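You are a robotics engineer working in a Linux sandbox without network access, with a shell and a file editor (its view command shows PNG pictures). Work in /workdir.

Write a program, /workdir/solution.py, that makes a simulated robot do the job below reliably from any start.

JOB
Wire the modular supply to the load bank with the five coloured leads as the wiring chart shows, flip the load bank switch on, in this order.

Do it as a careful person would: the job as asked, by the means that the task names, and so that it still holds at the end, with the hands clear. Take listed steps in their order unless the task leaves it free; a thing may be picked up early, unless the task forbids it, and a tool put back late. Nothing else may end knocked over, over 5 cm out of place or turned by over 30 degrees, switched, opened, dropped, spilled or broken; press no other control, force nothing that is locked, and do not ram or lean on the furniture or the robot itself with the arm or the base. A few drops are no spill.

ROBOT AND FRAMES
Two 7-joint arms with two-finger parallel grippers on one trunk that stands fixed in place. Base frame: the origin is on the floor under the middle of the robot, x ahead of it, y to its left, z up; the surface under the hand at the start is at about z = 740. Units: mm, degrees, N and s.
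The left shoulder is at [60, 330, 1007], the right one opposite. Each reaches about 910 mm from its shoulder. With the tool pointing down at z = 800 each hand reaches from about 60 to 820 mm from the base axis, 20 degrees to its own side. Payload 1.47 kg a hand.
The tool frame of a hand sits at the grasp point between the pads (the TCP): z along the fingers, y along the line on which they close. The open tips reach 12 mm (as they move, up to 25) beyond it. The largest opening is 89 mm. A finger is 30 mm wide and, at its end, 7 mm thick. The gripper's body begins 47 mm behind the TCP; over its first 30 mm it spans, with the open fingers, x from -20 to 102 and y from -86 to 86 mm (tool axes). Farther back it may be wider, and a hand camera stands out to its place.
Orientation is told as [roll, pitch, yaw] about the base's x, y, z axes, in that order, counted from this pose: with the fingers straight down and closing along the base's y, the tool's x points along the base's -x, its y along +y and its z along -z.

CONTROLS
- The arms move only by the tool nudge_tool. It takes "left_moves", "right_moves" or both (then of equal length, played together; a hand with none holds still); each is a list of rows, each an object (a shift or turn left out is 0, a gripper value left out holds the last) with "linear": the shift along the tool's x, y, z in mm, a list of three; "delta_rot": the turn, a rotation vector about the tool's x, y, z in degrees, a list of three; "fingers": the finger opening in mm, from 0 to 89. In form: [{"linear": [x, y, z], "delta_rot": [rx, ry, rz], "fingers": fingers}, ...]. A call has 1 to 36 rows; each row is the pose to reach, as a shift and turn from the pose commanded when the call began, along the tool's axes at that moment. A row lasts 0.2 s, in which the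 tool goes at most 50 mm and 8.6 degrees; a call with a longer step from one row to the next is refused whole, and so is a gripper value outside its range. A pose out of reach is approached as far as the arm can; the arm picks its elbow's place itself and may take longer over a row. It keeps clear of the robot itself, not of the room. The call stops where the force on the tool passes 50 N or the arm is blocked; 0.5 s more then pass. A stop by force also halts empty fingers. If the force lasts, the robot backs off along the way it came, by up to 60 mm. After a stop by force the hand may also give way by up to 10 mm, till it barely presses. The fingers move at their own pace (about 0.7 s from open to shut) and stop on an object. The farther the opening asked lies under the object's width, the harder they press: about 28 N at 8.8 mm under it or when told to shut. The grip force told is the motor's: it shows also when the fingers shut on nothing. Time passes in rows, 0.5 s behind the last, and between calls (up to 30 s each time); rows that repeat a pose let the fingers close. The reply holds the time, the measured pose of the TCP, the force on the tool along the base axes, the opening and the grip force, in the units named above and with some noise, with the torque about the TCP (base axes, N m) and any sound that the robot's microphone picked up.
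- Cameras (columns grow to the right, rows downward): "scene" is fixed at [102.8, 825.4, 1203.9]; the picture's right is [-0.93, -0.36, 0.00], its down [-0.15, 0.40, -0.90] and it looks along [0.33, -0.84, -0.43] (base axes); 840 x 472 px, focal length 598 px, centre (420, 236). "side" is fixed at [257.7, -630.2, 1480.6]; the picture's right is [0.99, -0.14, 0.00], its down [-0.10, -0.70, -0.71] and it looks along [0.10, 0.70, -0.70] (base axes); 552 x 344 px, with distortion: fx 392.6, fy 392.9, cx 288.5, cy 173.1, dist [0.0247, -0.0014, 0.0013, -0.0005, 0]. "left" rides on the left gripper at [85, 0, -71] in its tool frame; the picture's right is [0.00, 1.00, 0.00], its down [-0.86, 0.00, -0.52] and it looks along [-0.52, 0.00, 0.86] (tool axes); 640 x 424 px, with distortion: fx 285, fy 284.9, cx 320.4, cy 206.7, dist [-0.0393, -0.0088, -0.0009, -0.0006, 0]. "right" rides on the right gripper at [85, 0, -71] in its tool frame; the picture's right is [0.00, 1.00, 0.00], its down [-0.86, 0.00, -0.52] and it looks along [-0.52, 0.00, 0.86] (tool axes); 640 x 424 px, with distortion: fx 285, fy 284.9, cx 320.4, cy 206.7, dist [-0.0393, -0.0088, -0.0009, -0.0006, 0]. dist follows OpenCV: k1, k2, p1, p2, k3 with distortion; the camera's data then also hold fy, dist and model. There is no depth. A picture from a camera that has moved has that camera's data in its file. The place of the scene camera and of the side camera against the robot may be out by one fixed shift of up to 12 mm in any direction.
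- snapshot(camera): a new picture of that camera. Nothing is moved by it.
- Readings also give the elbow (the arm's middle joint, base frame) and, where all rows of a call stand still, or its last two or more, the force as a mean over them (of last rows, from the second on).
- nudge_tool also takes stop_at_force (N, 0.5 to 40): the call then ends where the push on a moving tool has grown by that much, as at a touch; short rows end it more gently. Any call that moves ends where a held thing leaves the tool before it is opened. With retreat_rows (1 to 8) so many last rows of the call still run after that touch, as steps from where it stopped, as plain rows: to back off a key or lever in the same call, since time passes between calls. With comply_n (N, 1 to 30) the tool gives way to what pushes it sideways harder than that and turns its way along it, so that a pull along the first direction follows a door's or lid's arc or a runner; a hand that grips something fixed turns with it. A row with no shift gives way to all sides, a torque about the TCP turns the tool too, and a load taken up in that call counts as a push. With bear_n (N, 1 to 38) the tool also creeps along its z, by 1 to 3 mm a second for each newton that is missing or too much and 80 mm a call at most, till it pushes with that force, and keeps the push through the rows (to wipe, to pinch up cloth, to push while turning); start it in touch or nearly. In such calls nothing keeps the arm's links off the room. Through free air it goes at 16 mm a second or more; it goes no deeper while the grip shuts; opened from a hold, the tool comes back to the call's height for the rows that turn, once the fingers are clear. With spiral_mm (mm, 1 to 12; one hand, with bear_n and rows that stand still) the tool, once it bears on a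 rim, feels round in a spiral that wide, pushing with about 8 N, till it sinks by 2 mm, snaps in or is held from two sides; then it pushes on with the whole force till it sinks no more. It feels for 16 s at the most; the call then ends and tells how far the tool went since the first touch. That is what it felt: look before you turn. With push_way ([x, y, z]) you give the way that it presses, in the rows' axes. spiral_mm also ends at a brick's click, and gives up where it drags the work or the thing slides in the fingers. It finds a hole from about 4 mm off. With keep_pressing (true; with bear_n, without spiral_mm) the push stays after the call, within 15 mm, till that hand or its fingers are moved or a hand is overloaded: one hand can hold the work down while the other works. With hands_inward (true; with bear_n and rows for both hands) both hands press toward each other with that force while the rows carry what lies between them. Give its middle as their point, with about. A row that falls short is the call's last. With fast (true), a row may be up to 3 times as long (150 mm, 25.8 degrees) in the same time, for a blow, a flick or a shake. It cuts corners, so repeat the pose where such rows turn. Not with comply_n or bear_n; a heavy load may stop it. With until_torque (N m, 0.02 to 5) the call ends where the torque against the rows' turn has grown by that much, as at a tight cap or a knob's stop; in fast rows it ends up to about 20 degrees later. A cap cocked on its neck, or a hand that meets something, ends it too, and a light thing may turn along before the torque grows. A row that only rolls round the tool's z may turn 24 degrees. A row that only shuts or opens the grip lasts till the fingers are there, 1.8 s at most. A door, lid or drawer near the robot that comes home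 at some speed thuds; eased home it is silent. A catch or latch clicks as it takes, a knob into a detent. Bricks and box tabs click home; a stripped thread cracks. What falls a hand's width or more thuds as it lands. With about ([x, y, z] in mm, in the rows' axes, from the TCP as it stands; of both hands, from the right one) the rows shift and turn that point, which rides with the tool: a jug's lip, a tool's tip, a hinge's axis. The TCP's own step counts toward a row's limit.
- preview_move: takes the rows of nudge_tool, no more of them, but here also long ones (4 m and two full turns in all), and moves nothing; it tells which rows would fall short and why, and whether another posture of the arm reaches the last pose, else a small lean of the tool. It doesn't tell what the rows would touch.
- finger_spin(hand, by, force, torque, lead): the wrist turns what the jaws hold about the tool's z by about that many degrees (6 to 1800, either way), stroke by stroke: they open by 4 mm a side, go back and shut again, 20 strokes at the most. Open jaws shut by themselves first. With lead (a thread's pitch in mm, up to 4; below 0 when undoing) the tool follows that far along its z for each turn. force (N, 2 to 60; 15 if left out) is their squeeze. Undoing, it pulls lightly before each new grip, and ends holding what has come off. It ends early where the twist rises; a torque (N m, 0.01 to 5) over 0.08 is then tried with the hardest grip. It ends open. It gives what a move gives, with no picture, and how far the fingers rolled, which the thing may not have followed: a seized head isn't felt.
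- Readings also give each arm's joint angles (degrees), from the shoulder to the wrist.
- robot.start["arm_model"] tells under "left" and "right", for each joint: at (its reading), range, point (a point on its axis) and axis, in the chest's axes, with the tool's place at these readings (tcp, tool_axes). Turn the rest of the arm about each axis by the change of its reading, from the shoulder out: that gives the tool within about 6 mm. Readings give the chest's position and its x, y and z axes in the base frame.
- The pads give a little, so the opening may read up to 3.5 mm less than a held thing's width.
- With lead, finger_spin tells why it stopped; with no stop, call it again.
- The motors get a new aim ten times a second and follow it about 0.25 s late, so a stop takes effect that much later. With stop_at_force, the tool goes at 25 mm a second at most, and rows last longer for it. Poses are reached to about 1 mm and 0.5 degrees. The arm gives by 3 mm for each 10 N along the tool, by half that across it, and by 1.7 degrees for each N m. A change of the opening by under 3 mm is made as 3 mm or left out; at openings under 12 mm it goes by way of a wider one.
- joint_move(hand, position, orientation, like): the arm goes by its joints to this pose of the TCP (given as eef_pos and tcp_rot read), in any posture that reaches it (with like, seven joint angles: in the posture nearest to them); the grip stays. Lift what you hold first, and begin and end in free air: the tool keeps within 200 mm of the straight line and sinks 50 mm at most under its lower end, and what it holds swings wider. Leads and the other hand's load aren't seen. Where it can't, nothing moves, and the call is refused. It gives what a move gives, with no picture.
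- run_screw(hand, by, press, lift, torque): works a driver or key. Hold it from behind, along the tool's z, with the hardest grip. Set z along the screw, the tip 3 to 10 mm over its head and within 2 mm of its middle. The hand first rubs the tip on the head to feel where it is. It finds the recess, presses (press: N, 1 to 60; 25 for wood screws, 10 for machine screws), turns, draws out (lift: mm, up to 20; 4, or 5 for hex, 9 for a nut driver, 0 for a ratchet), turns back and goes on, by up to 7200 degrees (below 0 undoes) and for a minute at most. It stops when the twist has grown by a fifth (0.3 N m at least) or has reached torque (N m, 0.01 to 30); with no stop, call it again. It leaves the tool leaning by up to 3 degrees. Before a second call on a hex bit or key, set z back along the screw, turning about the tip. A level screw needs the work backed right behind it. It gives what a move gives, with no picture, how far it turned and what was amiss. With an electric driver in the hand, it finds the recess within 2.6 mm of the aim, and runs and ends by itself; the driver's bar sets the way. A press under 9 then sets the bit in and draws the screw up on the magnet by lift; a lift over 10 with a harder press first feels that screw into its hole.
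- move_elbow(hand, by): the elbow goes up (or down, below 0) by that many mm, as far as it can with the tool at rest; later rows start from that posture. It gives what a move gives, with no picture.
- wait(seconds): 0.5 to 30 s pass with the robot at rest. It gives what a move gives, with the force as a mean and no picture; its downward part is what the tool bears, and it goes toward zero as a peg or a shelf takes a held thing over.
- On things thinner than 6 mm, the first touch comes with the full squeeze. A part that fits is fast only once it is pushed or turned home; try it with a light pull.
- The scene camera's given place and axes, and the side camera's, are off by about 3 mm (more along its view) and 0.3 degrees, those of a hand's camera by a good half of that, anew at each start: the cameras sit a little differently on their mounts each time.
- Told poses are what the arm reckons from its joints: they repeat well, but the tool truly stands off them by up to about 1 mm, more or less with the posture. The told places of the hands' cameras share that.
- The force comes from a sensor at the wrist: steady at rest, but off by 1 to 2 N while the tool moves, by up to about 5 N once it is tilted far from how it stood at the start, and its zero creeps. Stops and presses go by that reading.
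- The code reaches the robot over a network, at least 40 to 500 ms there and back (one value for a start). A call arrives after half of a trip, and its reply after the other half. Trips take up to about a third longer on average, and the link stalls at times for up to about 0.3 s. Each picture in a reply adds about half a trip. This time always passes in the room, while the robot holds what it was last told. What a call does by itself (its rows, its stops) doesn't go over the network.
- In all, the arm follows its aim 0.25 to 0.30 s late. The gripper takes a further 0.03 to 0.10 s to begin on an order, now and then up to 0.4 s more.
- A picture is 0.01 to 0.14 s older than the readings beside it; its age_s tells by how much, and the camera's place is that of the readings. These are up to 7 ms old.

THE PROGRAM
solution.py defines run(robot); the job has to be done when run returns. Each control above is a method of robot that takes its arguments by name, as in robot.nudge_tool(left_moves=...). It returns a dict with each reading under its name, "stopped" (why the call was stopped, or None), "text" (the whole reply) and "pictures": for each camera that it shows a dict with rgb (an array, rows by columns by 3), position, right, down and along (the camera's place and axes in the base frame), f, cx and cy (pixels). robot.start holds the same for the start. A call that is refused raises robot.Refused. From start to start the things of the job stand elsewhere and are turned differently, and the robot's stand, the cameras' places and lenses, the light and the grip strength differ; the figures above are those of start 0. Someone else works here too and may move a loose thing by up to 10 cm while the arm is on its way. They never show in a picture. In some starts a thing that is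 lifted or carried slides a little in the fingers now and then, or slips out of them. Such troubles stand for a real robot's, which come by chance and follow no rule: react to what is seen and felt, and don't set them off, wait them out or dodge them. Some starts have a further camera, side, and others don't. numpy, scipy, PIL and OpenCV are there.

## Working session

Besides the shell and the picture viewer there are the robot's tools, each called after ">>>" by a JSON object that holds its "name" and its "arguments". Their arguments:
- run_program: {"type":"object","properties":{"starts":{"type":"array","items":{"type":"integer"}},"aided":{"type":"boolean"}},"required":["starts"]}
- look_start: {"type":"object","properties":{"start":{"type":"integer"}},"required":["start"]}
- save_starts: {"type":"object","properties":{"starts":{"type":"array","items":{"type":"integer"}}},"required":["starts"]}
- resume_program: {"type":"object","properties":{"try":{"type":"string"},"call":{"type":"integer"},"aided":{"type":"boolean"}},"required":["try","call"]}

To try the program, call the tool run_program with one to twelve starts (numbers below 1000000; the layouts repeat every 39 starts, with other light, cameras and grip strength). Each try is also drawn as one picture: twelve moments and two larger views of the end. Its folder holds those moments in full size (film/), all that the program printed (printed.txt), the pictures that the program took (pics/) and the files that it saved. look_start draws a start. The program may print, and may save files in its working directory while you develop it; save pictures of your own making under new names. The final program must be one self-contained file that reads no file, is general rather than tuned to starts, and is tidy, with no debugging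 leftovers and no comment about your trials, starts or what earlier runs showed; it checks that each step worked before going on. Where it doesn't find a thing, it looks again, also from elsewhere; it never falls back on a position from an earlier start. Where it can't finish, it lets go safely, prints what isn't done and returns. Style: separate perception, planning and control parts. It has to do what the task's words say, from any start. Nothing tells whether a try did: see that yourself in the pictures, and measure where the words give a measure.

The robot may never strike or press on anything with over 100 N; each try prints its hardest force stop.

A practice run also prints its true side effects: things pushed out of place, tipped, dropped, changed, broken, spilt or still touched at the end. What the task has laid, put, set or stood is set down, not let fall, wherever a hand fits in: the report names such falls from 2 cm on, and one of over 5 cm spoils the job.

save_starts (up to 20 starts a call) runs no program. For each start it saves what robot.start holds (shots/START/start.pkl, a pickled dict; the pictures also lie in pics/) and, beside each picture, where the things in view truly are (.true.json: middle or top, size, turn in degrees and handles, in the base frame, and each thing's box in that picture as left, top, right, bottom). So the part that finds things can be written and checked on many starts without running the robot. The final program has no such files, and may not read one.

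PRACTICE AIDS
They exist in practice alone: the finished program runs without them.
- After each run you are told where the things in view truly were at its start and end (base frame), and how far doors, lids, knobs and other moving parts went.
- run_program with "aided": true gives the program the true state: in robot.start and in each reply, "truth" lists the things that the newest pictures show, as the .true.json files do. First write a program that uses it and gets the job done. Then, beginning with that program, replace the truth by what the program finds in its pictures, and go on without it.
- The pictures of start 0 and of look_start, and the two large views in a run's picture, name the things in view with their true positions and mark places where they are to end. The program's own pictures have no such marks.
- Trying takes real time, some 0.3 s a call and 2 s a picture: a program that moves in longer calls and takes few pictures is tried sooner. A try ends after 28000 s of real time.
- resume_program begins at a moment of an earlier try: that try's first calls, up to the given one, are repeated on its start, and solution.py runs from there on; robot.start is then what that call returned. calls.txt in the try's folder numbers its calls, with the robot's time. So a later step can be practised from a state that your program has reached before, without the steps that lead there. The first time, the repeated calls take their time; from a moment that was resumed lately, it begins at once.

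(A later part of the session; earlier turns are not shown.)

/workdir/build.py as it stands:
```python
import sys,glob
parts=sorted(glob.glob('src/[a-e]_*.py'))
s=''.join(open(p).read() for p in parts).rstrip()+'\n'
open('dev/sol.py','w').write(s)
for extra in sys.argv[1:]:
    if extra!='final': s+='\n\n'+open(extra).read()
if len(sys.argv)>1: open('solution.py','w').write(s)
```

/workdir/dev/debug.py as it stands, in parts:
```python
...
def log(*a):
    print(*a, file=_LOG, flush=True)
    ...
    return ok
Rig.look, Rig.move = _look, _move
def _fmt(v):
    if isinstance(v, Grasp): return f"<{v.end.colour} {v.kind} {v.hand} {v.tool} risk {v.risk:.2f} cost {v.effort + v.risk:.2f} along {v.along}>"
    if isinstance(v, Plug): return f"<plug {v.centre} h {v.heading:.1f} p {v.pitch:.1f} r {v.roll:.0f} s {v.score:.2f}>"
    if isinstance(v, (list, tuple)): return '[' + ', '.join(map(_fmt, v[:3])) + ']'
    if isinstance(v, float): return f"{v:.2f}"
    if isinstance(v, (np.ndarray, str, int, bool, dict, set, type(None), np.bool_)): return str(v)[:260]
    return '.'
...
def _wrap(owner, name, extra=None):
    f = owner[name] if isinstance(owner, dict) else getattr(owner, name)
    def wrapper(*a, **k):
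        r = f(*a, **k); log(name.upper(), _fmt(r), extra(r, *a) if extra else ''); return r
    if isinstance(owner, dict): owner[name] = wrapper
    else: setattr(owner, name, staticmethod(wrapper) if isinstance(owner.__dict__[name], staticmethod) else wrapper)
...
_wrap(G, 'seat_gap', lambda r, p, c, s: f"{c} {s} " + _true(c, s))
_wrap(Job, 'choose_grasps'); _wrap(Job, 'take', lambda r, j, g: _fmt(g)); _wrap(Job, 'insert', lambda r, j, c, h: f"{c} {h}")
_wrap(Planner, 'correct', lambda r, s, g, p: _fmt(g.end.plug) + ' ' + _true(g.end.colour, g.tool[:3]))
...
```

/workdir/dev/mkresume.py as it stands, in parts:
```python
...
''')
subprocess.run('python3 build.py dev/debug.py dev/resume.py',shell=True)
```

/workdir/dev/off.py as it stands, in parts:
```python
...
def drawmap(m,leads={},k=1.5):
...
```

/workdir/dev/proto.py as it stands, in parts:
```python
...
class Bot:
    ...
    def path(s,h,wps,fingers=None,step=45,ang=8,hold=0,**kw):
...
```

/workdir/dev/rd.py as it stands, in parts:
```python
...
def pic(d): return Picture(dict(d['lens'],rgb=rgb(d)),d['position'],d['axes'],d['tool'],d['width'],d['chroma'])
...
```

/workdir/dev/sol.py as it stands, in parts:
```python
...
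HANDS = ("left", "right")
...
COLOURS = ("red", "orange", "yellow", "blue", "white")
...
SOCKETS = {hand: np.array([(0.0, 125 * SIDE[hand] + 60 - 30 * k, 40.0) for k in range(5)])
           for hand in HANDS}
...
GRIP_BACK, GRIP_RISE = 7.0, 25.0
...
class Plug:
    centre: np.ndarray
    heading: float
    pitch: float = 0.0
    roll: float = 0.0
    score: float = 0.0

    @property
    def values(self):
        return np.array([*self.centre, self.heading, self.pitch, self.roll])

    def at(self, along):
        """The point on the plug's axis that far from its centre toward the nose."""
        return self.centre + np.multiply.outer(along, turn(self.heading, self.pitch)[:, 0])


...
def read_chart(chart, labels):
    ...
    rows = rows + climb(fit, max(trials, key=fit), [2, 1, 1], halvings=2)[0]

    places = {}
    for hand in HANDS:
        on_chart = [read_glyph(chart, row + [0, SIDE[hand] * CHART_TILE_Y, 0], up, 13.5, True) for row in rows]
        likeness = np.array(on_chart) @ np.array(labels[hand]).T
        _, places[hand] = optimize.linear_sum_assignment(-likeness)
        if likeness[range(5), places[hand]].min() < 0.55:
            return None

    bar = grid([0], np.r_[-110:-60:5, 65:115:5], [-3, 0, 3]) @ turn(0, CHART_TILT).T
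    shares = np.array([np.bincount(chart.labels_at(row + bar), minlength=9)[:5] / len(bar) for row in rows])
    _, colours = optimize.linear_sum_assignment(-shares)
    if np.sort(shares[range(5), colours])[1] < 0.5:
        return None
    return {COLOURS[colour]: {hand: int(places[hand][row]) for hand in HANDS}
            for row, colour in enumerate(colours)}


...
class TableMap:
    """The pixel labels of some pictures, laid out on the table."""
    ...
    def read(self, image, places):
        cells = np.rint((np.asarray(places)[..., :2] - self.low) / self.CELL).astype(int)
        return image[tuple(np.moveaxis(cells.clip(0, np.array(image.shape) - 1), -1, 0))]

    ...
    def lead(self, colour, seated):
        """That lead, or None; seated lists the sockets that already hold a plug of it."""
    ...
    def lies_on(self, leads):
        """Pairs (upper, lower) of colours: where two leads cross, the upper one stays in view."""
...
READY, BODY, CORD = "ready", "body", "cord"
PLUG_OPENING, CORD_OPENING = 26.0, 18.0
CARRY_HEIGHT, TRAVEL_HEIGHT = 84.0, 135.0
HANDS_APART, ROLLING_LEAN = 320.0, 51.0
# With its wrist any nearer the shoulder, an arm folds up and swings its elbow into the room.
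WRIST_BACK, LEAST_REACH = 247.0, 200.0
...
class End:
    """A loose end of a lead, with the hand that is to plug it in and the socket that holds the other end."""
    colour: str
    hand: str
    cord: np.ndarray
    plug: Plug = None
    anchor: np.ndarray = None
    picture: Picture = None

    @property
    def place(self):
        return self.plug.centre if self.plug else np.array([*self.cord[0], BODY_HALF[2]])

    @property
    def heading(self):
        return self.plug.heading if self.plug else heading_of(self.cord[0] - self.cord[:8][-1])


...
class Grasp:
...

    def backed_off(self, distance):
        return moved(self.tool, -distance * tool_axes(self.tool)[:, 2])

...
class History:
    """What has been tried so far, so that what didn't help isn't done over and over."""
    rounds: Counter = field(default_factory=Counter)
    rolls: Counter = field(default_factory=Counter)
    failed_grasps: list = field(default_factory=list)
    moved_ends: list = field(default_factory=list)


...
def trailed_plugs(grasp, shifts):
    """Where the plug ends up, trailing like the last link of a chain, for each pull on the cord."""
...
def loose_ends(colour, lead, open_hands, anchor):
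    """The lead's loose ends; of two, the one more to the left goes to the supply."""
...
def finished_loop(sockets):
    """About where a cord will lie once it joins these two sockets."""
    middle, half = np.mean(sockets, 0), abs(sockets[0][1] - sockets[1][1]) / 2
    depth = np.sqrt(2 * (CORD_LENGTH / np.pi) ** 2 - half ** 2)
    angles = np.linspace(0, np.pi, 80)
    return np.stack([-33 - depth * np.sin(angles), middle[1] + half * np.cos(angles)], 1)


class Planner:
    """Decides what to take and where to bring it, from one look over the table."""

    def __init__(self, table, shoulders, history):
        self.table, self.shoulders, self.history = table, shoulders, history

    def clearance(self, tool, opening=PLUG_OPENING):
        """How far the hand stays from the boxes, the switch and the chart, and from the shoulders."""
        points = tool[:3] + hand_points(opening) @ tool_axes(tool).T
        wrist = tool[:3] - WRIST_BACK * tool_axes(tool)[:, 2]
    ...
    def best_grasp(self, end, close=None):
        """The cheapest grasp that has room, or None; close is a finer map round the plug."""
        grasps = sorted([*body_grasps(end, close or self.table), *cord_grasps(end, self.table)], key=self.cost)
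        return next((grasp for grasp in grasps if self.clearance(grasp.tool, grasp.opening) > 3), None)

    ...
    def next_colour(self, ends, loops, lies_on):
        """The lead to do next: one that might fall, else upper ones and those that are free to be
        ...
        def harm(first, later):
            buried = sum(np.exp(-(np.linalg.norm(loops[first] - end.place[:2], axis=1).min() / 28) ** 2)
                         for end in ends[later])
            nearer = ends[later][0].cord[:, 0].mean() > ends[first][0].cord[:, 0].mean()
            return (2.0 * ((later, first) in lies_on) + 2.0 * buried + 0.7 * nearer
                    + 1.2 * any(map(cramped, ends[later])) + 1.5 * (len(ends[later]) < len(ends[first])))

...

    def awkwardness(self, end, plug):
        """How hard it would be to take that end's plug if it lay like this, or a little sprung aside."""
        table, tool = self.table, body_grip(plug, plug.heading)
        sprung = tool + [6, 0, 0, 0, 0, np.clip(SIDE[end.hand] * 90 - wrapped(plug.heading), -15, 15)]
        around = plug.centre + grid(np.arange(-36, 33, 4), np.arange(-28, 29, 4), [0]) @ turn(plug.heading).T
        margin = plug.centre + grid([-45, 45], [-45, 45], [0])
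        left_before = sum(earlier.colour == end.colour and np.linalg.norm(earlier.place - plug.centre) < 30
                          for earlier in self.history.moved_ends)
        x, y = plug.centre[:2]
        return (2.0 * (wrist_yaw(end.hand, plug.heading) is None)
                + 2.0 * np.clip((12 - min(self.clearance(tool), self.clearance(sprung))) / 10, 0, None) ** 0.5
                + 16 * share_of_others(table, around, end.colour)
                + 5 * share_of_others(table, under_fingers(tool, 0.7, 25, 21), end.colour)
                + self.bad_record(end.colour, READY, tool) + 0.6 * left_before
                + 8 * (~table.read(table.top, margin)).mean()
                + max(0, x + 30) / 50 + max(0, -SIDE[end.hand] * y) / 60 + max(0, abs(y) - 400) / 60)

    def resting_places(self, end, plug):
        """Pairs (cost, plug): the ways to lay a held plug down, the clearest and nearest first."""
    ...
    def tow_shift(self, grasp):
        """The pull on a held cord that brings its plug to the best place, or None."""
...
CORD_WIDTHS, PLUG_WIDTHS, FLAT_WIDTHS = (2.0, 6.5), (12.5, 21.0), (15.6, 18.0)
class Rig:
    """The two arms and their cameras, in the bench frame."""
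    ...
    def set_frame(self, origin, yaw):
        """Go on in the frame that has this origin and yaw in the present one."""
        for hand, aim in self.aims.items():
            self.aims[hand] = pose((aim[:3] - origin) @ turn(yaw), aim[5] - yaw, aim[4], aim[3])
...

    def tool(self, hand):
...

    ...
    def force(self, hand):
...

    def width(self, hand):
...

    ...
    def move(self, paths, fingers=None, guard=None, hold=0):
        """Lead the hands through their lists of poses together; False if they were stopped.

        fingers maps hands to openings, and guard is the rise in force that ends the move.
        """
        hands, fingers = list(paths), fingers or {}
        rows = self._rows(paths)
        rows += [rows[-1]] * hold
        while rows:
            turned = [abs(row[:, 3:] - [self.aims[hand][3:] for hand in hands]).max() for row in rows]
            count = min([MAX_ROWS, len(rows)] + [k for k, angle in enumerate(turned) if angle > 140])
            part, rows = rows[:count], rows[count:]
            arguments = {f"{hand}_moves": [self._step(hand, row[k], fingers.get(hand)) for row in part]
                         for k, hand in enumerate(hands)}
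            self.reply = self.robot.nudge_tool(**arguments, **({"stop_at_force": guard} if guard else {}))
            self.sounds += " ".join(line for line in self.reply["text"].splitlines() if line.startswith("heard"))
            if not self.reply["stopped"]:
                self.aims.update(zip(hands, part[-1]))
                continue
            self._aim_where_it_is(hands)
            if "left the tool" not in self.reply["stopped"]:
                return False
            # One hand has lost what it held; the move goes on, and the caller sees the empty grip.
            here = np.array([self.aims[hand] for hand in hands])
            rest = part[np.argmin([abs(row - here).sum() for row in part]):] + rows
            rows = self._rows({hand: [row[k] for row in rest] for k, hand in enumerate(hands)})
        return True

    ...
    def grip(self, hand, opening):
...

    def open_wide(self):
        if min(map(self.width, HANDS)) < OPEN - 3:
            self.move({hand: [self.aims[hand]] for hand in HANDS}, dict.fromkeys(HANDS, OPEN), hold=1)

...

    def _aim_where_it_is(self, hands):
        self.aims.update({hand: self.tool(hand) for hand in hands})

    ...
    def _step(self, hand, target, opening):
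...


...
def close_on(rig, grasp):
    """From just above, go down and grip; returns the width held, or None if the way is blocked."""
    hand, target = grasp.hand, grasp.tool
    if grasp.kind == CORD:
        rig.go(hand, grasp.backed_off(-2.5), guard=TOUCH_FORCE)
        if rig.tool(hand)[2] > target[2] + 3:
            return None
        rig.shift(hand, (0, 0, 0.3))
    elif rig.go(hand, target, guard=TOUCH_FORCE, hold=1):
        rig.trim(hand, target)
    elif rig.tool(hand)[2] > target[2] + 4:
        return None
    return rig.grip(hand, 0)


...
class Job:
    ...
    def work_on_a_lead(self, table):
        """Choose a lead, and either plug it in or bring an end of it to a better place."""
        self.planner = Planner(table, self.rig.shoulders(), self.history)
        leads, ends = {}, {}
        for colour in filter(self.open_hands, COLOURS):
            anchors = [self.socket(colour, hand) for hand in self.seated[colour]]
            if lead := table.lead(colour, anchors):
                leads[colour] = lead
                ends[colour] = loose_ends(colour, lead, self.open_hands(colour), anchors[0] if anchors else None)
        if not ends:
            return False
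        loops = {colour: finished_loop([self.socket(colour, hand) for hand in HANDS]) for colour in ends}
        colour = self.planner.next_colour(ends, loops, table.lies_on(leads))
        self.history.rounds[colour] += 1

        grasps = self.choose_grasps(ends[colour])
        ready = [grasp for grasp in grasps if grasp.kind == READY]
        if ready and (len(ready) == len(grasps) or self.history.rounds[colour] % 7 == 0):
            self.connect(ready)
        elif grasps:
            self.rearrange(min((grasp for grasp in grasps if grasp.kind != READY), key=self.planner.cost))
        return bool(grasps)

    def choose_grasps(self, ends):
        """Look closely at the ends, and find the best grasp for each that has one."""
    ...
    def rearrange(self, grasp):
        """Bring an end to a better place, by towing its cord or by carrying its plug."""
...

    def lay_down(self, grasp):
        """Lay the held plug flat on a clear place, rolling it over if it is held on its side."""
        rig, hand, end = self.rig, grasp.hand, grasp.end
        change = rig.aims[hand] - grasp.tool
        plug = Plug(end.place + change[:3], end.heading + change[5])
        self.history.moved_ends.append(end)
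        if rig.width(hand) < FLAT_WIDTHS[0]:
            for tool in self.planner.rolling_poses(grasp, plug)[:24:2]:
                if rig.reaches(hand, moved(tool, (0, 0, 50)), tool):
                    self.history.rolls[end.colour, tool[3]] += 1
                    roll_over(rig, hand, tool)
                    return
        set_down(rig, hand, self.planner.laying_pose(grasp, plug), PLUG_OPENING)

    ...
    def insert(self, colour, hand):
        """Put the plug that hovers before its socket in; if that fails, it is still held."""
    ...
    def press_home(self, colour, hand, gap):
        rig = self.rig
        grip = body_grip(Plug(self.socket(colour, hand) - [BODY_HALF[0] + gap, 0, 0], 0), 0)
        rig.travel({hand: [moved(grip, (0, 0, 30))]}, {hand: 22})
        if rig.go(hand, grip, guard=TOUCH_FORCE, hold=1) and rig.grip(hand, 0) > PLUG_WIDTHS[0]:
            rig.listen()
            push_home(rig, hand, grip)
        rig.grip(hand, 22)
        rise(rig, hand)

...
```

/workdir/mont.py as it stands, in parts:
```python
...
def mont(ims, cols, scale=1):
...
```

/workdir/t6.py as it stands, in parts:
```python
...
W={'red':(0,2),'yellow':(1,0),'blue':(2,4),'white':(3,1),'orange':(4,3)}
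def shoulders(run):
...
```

```bash
cd /workdir && cp -r src /tmp/src_v4 && python3 - <<'E'
import sys; sys.path.insert(0,'dev'); from ed import *
# planning
sub(C,'''    """A loose end of a lead, with the hand that is to plug it in and the socket that holds the other end."""
''','''    """A loose end of a lead, with the hand that is to plug it in and the socket that holds the other end.

    When it is moved, it keeps off the loops in threats, which are pairs (weight, loop).
    """
''')
sub(C,'''    picture: Picture = None

''','''    picture: Picture = None
    threats: tuple = ()

''')
sub(C,'''    rolls: Counter = field(default_factory=Counter)
''','''    rolls: Counter = field(default_factory=Counter)
    clearings: Counter = field(default_factory=Counter)
''')
sub(C,'''class Planner:
''','''def burial(loop, place):
    """From 0 to 1: how surely a cord laid along that loop covers what lies at that place."""
    return np.exp(-(np.linalg.norm(loop - place[:2], axis=1).min() / 28) ** 2)


class Planner:
''')
sub(C,'''            buried = sum(np.exp(-(np.linalg.norm(loops[first] - end.place[:2], axis=1).min() / 28) ** 2)
                         for end in ends[later])
''','''            buried = sum(burial(loops[first], end.place) for end in ends[later])
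''')
sub(C,'''    def awkwardness(self, end, plug):
''','''    def end_in_the_way(self, colour, ends, loops):
        """An end of another lead to move first, since that lead's loop would bury its plug; or None."""
        for end in itertools.chain(*ends.values()):
            if end.colour == colour or end.plug is None or self.history.clearings[end.colour] >= 2:
                continue
            if burial(loops[colour], end.plug.at(-GRIP_BACK)) > 0.6:
                threats = [(3.0 if other == colour else 1.0, loops[other]) for other in loops if other != end.colour]
                return replace(end, threats=tuple(threats))
        return None

    def awkwardness(self, end, plug):
''')
sub(C,'''                + 8 * (~table.read(table.top, margin)).mean()
''','''                + sum(weight * burial(loop, tool) for weight, loop in end.threats)
                + 8 * (~table.read(table.top, margin)).mean()
''')
sub(C,'''PLUG_OPENING, CORD_OPENING = 26.0, 18.0
''','''PLUG_OPENING, CORD_OPENING = 26.0, 18.0
# The risks of a grasp up to which it counts as free, and from which a cord lies across it.
FREE, CROSSED = 1.0, 2.0
''')
# control
sub(D,'''    def open_wide(self):
''','''    def shut(self, hand):
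        """Close in small steps, so that a cord in the way slides aside instead of being wedged."""
        openings = [*np.arange(round(self.width(hand)) - 3, 11, -3), 0, 0, 0]
        self._nudge({f"{hand}_moves": [self._step(hand, self.aims[hand], opening) for opening in openings]})
        if self.reply["stopped"]:
            self._aim_where_it_is([hand])
        return self.width(hand)

    def open_wide(self):
''')
sub(D,'''            self.reply = self.robot.nudge_tool(**arguments, **({"stop_at_force": guard} if guard else {}))
            self.sounds += " ".join(line for line in self.reply["text"].splitlines() if line.startswith("heard"))
''','''            self._nudge({**arguments, "stop_at_force": guard} if guard else arguments)
''')
sub(D,'''    def _aim_where_it_is(self, hands):
''','''    def _nudge(self, arguments):
        self.reply = self.robot.nudge_tool(**arguments)
        self.sounds += " ".join(line for line in self.reply["text"].splitlines() if line.startswith("heard"))

    def _aim_where_it_is(self, hands):
''')
sub(D,'''    hand, target = grasp.hand, grasp.tool
    if grasp.kind == CORD:
''','''    hand, target, unloaded = grasp.hand, grasp.tool, rig.force(grasp.hand)
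    if grasp.kind == CORD:
''')
sub(D,'''        return None
    return rig.grip(hand, 0)
''','''        return None
    if grasp.risk > CROSSED and np.linalg.norm(rig.force(hand) - unloaded) > 1.5:
        return None
    return rig.shut(hand)
''')
# job
sub(E,'''        self.history.rounds[colour] += 1

''','''        if end := self.planner.end_in_the_way(colour, ends, loops):
            self.clear_away(end)
            return True
        self.history.rounds[colour] += 1

''')
sub(E,'''    def lay_down(self, grasp):
''','''    def clear_away(self, end):
        """Move that end out of another lead's way, if it is free to be taken."""
        self.history.clearings[end.colour] += 1
        for grasp in self.choose_grasps([end]):
            if grasp.risk < FREE:
                self.rearrange(grasp)

    def lay_down(self, grasp):
''')
sub(E,'''rig.grip(hand, 0) > PLUG_WIDTHS[0]:''','''rig.shut(hand) > PLUG_WIDTHS[0]:''')
E
python3 build.py && cat > t9.py <<'E'
import sys; sys.path.insert(0,'dev')
from t6 import *
ims=[]
for a in sys.argv[1:]:
    run,i=a.split(':'); i=int(i); D=read(run); m=TableMap([pic(d) for d in D[i:i+4]]); pl=Planner(m,shoulders(run),History())
    seated={c:[] for c in W}
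    for l in open(f'runs/{run}/log.txt'):
        if l.startswith('INSERT True'): seated[l.split()[2]].append(l.split()[3])
        if l.startswith(f'  PIC {i} '): break
    leads={};ends={}
    for c in COLOURS:
        S={h:SOCKETS[h][W[c][k]] for k,h in enumerate(HANDS)}
        if len(seated[c])>=2: continue
        A=[S[h] for h in seated[c]]; l=m.lead(c,A)
        if l: leads[c]=l; ends[c]=loose_ends(c,l,[h for h in HANDS if h not in seated[c]],A[0] if A else None)
    loops={c:finished_loop([SOCKETS[h][W[c][k]] for k,h in enumerate(HANDS)]) for c in ends}
    c=pl.next_colour(ends,loops,m.lies_on(leads)); e=pl.end_in_the_way(c,ends,loops); k=1.05
    im=drawmap(m,leads,k)[::-1,::-1].copy(); px=lambda q:tuple(np.rint(((np.array(q[:2])-m.low)/m.CELL+.5)*k).astype(int)[::-1].tolist())
    cv2.polylines(im,[np.array([px(q) for q in loops[c]])],False,(255,255,0),1)
    out=''
    if e:
        g=pl.best_grasp(e); out=f"{e.colour} {e.place[:2].round()} {g.kind} r{g.risk:.1f}"
        if g.kind==CORD:
            s=pl.tow_shift(g); out+=f" tow {s}"; r=trailed_plugs(g,s[None,:2])[0] if s is not None else None
        else: r=pl.resting_places(e,e.plug)[0][1]
        if r: out+=f" -> {r.centre[:2].round()} h{r.heading:.0f}"; cv2.arrowedLine(im,px(r.at(-21)),px(r.at(35)),(0,255,0),2,tipLength=.3)
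    print(a,c,'|',out); ims.append(im[::-1,::-1][:230,120:570])
cv2.imwrite('v/a.png',mont(ims,3,1))
E
python3 t9.py 022_start799950:11 019_start1001:37 022_start833267:37 019_start1004:25 019_start1008:25 021_start1025:25 022_start886261:25 022_start833267:11 019_start1009:30 021_start1031:25 020_start1013:25 022_start681280:32
```

```text
022_start799950:11 red | yellow [-97. 179.] ready r0.0 -> [-112.  209.] h90
019_start1001:37 red | yellow [-105.  169.] ready r0.0 -> [-240.  139.] h77
022_start833267:37 blue | yellow [-97.  83.] ready r0.0 -> [-82.  23.] h72
019_start1004:25 red | yellow [-135.   98.] ready r0.9 -> [-180.  128.] h86
019_start1008:25 red | yellow [-69. 181.] ready r0.0 -> [-114.  211.] h76
021_start1025:25 yellow | red [-92. 148.] ready r2.7 -> [-227.  118.] h35
022_start886261:25 yellow | blue [-152.  113.] cord r0.0 tow [  33.5 -104.8    0. ] -> [-134.    6.] h100
022_start833267:11 red | 
019_start1009:30 blue | orange [-141. -124.] ready r0.0 -> [-201. -124.] h274
021_start1031:25 red | yellow [-128.  -85.] ready r0.4 -> [-53. -25.] h340
020_start1013:25 blue | red [-117.   32.] ready r0.2 -> [-72.   2.] h87
022_start681280:32 red | yellow [-124.  143.] ready r0.0 -> [-169.  143.] h108
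```

View /workdir/v/a.png

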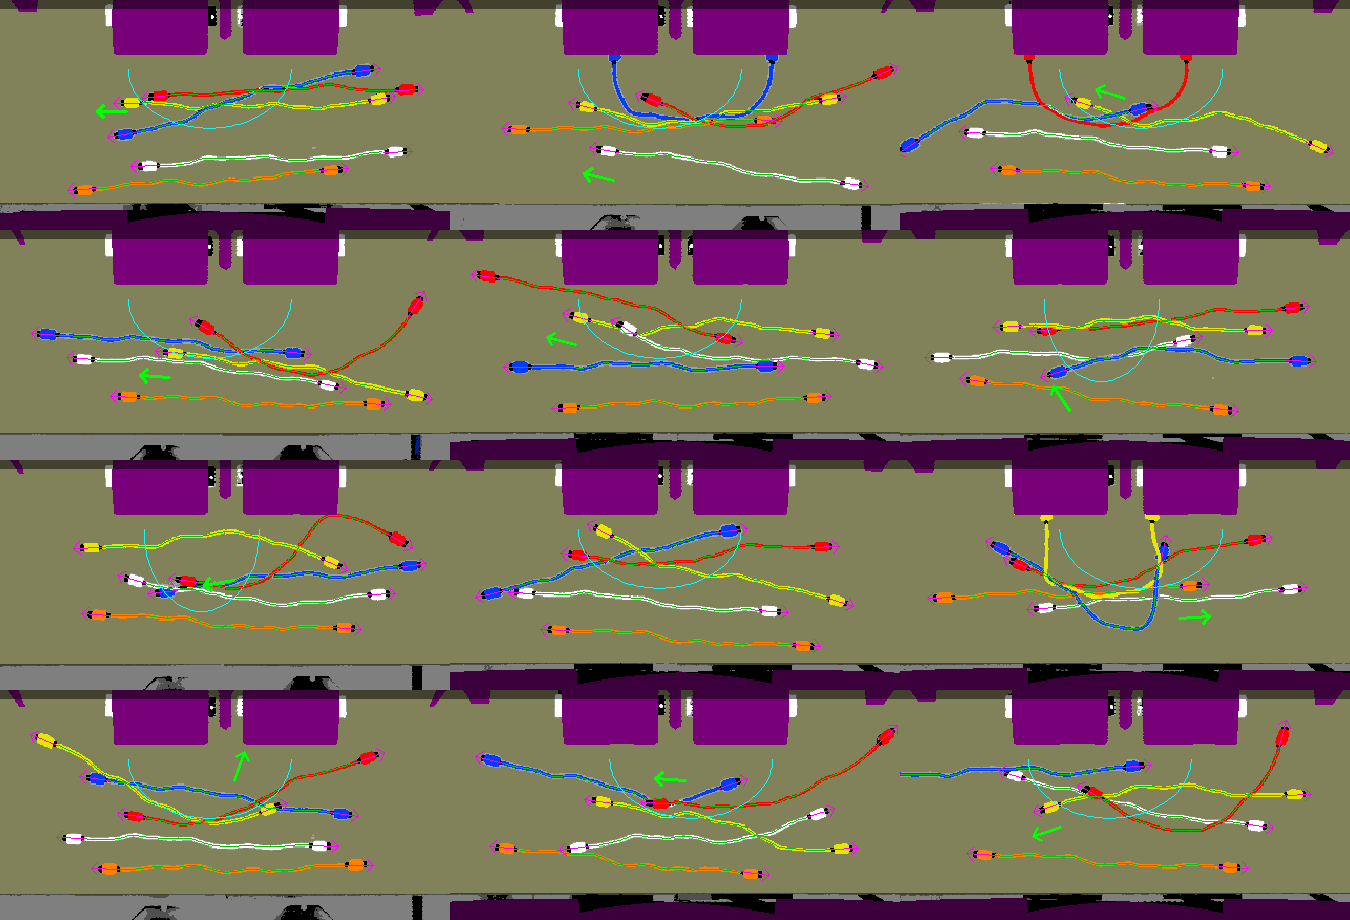

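```bash
cd /workdir && python3 - <<'E'
import sys; sys.path.insert(0,'dev'); from ed import *
sub(C,'''            if burial(loops[colour], end.plug.at(-GRIP_BACK)) > 0.6:
''','''            grasp = burial(loops[colour], end.plug.at(-GRIP_BACK)) > 0.6 and self.best_grasp(end)
            if grasp and grasp.holds_free_plug:
''')
sub(C,'''    def backed_off(self, distance):
''','''    @property
    def holds_free_plug(self):
        return self.kind != CORD and self.risk < FREE

    def backed_off(self, distance):
''')
sub(E,'''            if grasp.risk < FREE:
''','''            if grasp.holds_free_plug:
''')
E
cat > dev/exp_grip.py <<'E'
np.set_printoptions(precision=1, suppress=True, linewidth=200)
def run(robot):
    rig = Rig(robot); rig.aims['left'][5] = 89
    rig.set_frame(np.array([486.3, 40.1, 740.0]), 0.0)
    h = 'left'
    def say(tag): print(tag, rig.reply['clock'], rig.tool(h), 'F', rig.force(h), 'w', rig.width(h), 'g', rig.reply['left_grip_force'], (rig.reply['stopped'] or '')[:90])
    say('start')
    for k in range(4):
        rig.shut(h); say('shut'); rig.grip(h, 26); say('open')
E
python3 build.py dev/exp_grip.py
```

```text
(no output)
```

>>> {"name": "resume_program", "arguments": {"try": "022_start799950", "call": 312}}

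```text
start 799950: the program ran to its end; ended at 440 s after 8 calls; force stops 0; side effects: none; picture: runs/025_start799950/film.png
truly, at the start (base frame, mm): red supply lead middle [415.0, -68.0, 745.0]; red lead plug middle [404.0, 165.0, 747.0], turned 5.0 degrees; red lead plug middle [417.0, -301.0, 747.0], turned -178.0 degrees; yellow supply lead middle [387.0, -15.0, 743.0]; yellow lead plug middle [391.0, 218.0, 747.0], turned 0.0 degrees; yellow lead plug middle [398.0, -248.0, 747.0], turned -171.0 degrees; blue supply lead middle [397.0, 8.0, 744.0]; blue lead plug middle [331.0, 231.0, 747.0], turned 11.0 degrees; blue lead plug middle [453.0, -218.0, 747.0], turned -171.0 degrees; white supply lead middle [286.0, -47.0, 743.0]; white lead plug middle [272.0, 186.0, 747.0], turned 3.0 degrees; white lead plug middle [299.0, -280.0, 747.0], turned -177.0 degrees; orange supply lead middle [243.0, 74.0, 743.0]; orange lead plug middle [226.0, 306.0, 747.0], turned 5.0 degrees; orange lead plug middle [264.0, -159.0, 747.0], turned -175.0 degrees; load bank switch middle [528.0, -73.0, 833.0], slid to 0.0 (shut 0.0, open 24.0)
truly, at the end (base frame, mm): red supply lead middle [387.0, 71.0, 756.0]; red lead plug middle [475.0, 224.0, 779.0], turned -86.0 degrees; yellow supply lead middle [362.0, -34.0, 743.0]; yellow lead plug middle [368.0, 200.0, 747.0], turned 3.0 degrees; yellow lead plug middle [362.0, -267.0, 747.0], turned -176.0 degrees; blue supply lead middle [384.0, 9.0, 760.0]; blue lead plug middle [476.0, 165.0, 780.0], turned -90.0 degrees; blue lead plug middle [476.0, -145.0, 780.0], turned -91.0 degrees; white supply lead middle [362.0, 34.0, 759.0]; white lead plug middle [476.0, 135.0, 780.0], turned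 -90.0 degrees; orange supply lead middle [364.0, -7.0, 761.0]; orange lead plug middle [476.0, 105.0, 780.0], turned -90.0 degrees; orange lead plug middle [476.0, -115.0, 779.0], turned -90.0 degrees; load bank switch middle [528.0, -73.0, 833.0], slid to 0.0 (shut 0.0, open 24.0)
truly, parts that move: load bank switch slides from 0 (shut) to 24 (open) mm: 0 at the start, 0 to 0 on the way, 0 at the end
start 390.6 [-116.1  137.4   32.7   -0.7   -0.3   89.6] F [3.6 1.4 2.8] w 26.8 g 2.0 
shut 407.6 [-115.9  137.4   32.5   -0.9   -0.1   89.4] F [3.9 2.1 2.7] w 18.4 g 27.6 
open 409.5 [-115.9  137.1   32.3   -1.1   -0.1   89.3] F [-0.2  0.  -0.5] w 26.0 g 0.1 
shut 421.3 [-116.   137.5   32.8   -1.1    0.    89.2] F [2.3 1.  0.9] w 17.7 g 27.7 
open 422.5 [-115.9  137.4   32.8   -1.     0.    89.2] F [-0.2  0.  -0.5] w 25.6 g 0.0 
shut 434.1 [-116.2  137.6   33.    -1.     0.    89.1] F [-0.4 -0.2  0.7] w 17.3 g 26.2 
open 435.5 [-116.2  137.6   33.    -1.     0.    89.1] F [ 0.1  0.3 -0.5] w 26.0 g 0.0 
shut 438.1 [-115.9  137.5   33.3   -1.    -0.1   89.6] F [-1.9  0.5  3.5] w 17.7 g 27.8 
open 439.9 [-115.8  137.5   33.3   -1.     0.    89.6] F [-0.2 -0.2 -0.3] w 26.4 g 0.0
```

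```bash
cd /workdir && python3 - <<'E'
import sys; sys.path.insert(0,'dev'); from ed import *
sub(D,"11, -3), 0, 0, 0]","12, -3), 0, 0]")
s=open('dev/debug.py').read()
s=s.replace("_wrap(Job, 'choose_grasps');","_wrap(Planner, 'end_in_the_way', lambda r, *a: f'{r.colour} {r.place}' if r else ''); _wrap(Job, 'choose_grasps');")
s=s.replace("Rig.look, Rig.move = _look, _move","""Rig.look, Rig.move = _look, _move
_shut0 = Rig.shut
def _shut(self, h):
    w = _shut0(self, h)
    log('    mv', f"{self.reply['clock']:.1f}", 'grip', h, self.aims[h], 'err', self.tool(h) - self.aims[h], 'F', self.force(h), 'w', w, 'g', self.reply[h + '_grip_force'], 'shut', (self.reply['stopped'] or '')[:120])
    return w
Rig.shut = _shut""").replace("[:70])","[:110])")
open('dev/debug.py','w').write(s)
E
python3 build.py dev/debug.py; python3 -c "
import random; random.seed(7)
print([l+39*random.randrange(100,25000) for l in (21,26,32,29,33,11,25,34,17,38,28,0)])"
```

```text
[417750, 196703, 508475, 835760, 65631, 96458, 688726, 124210, 471215, 748682, 78028, 652353]
```

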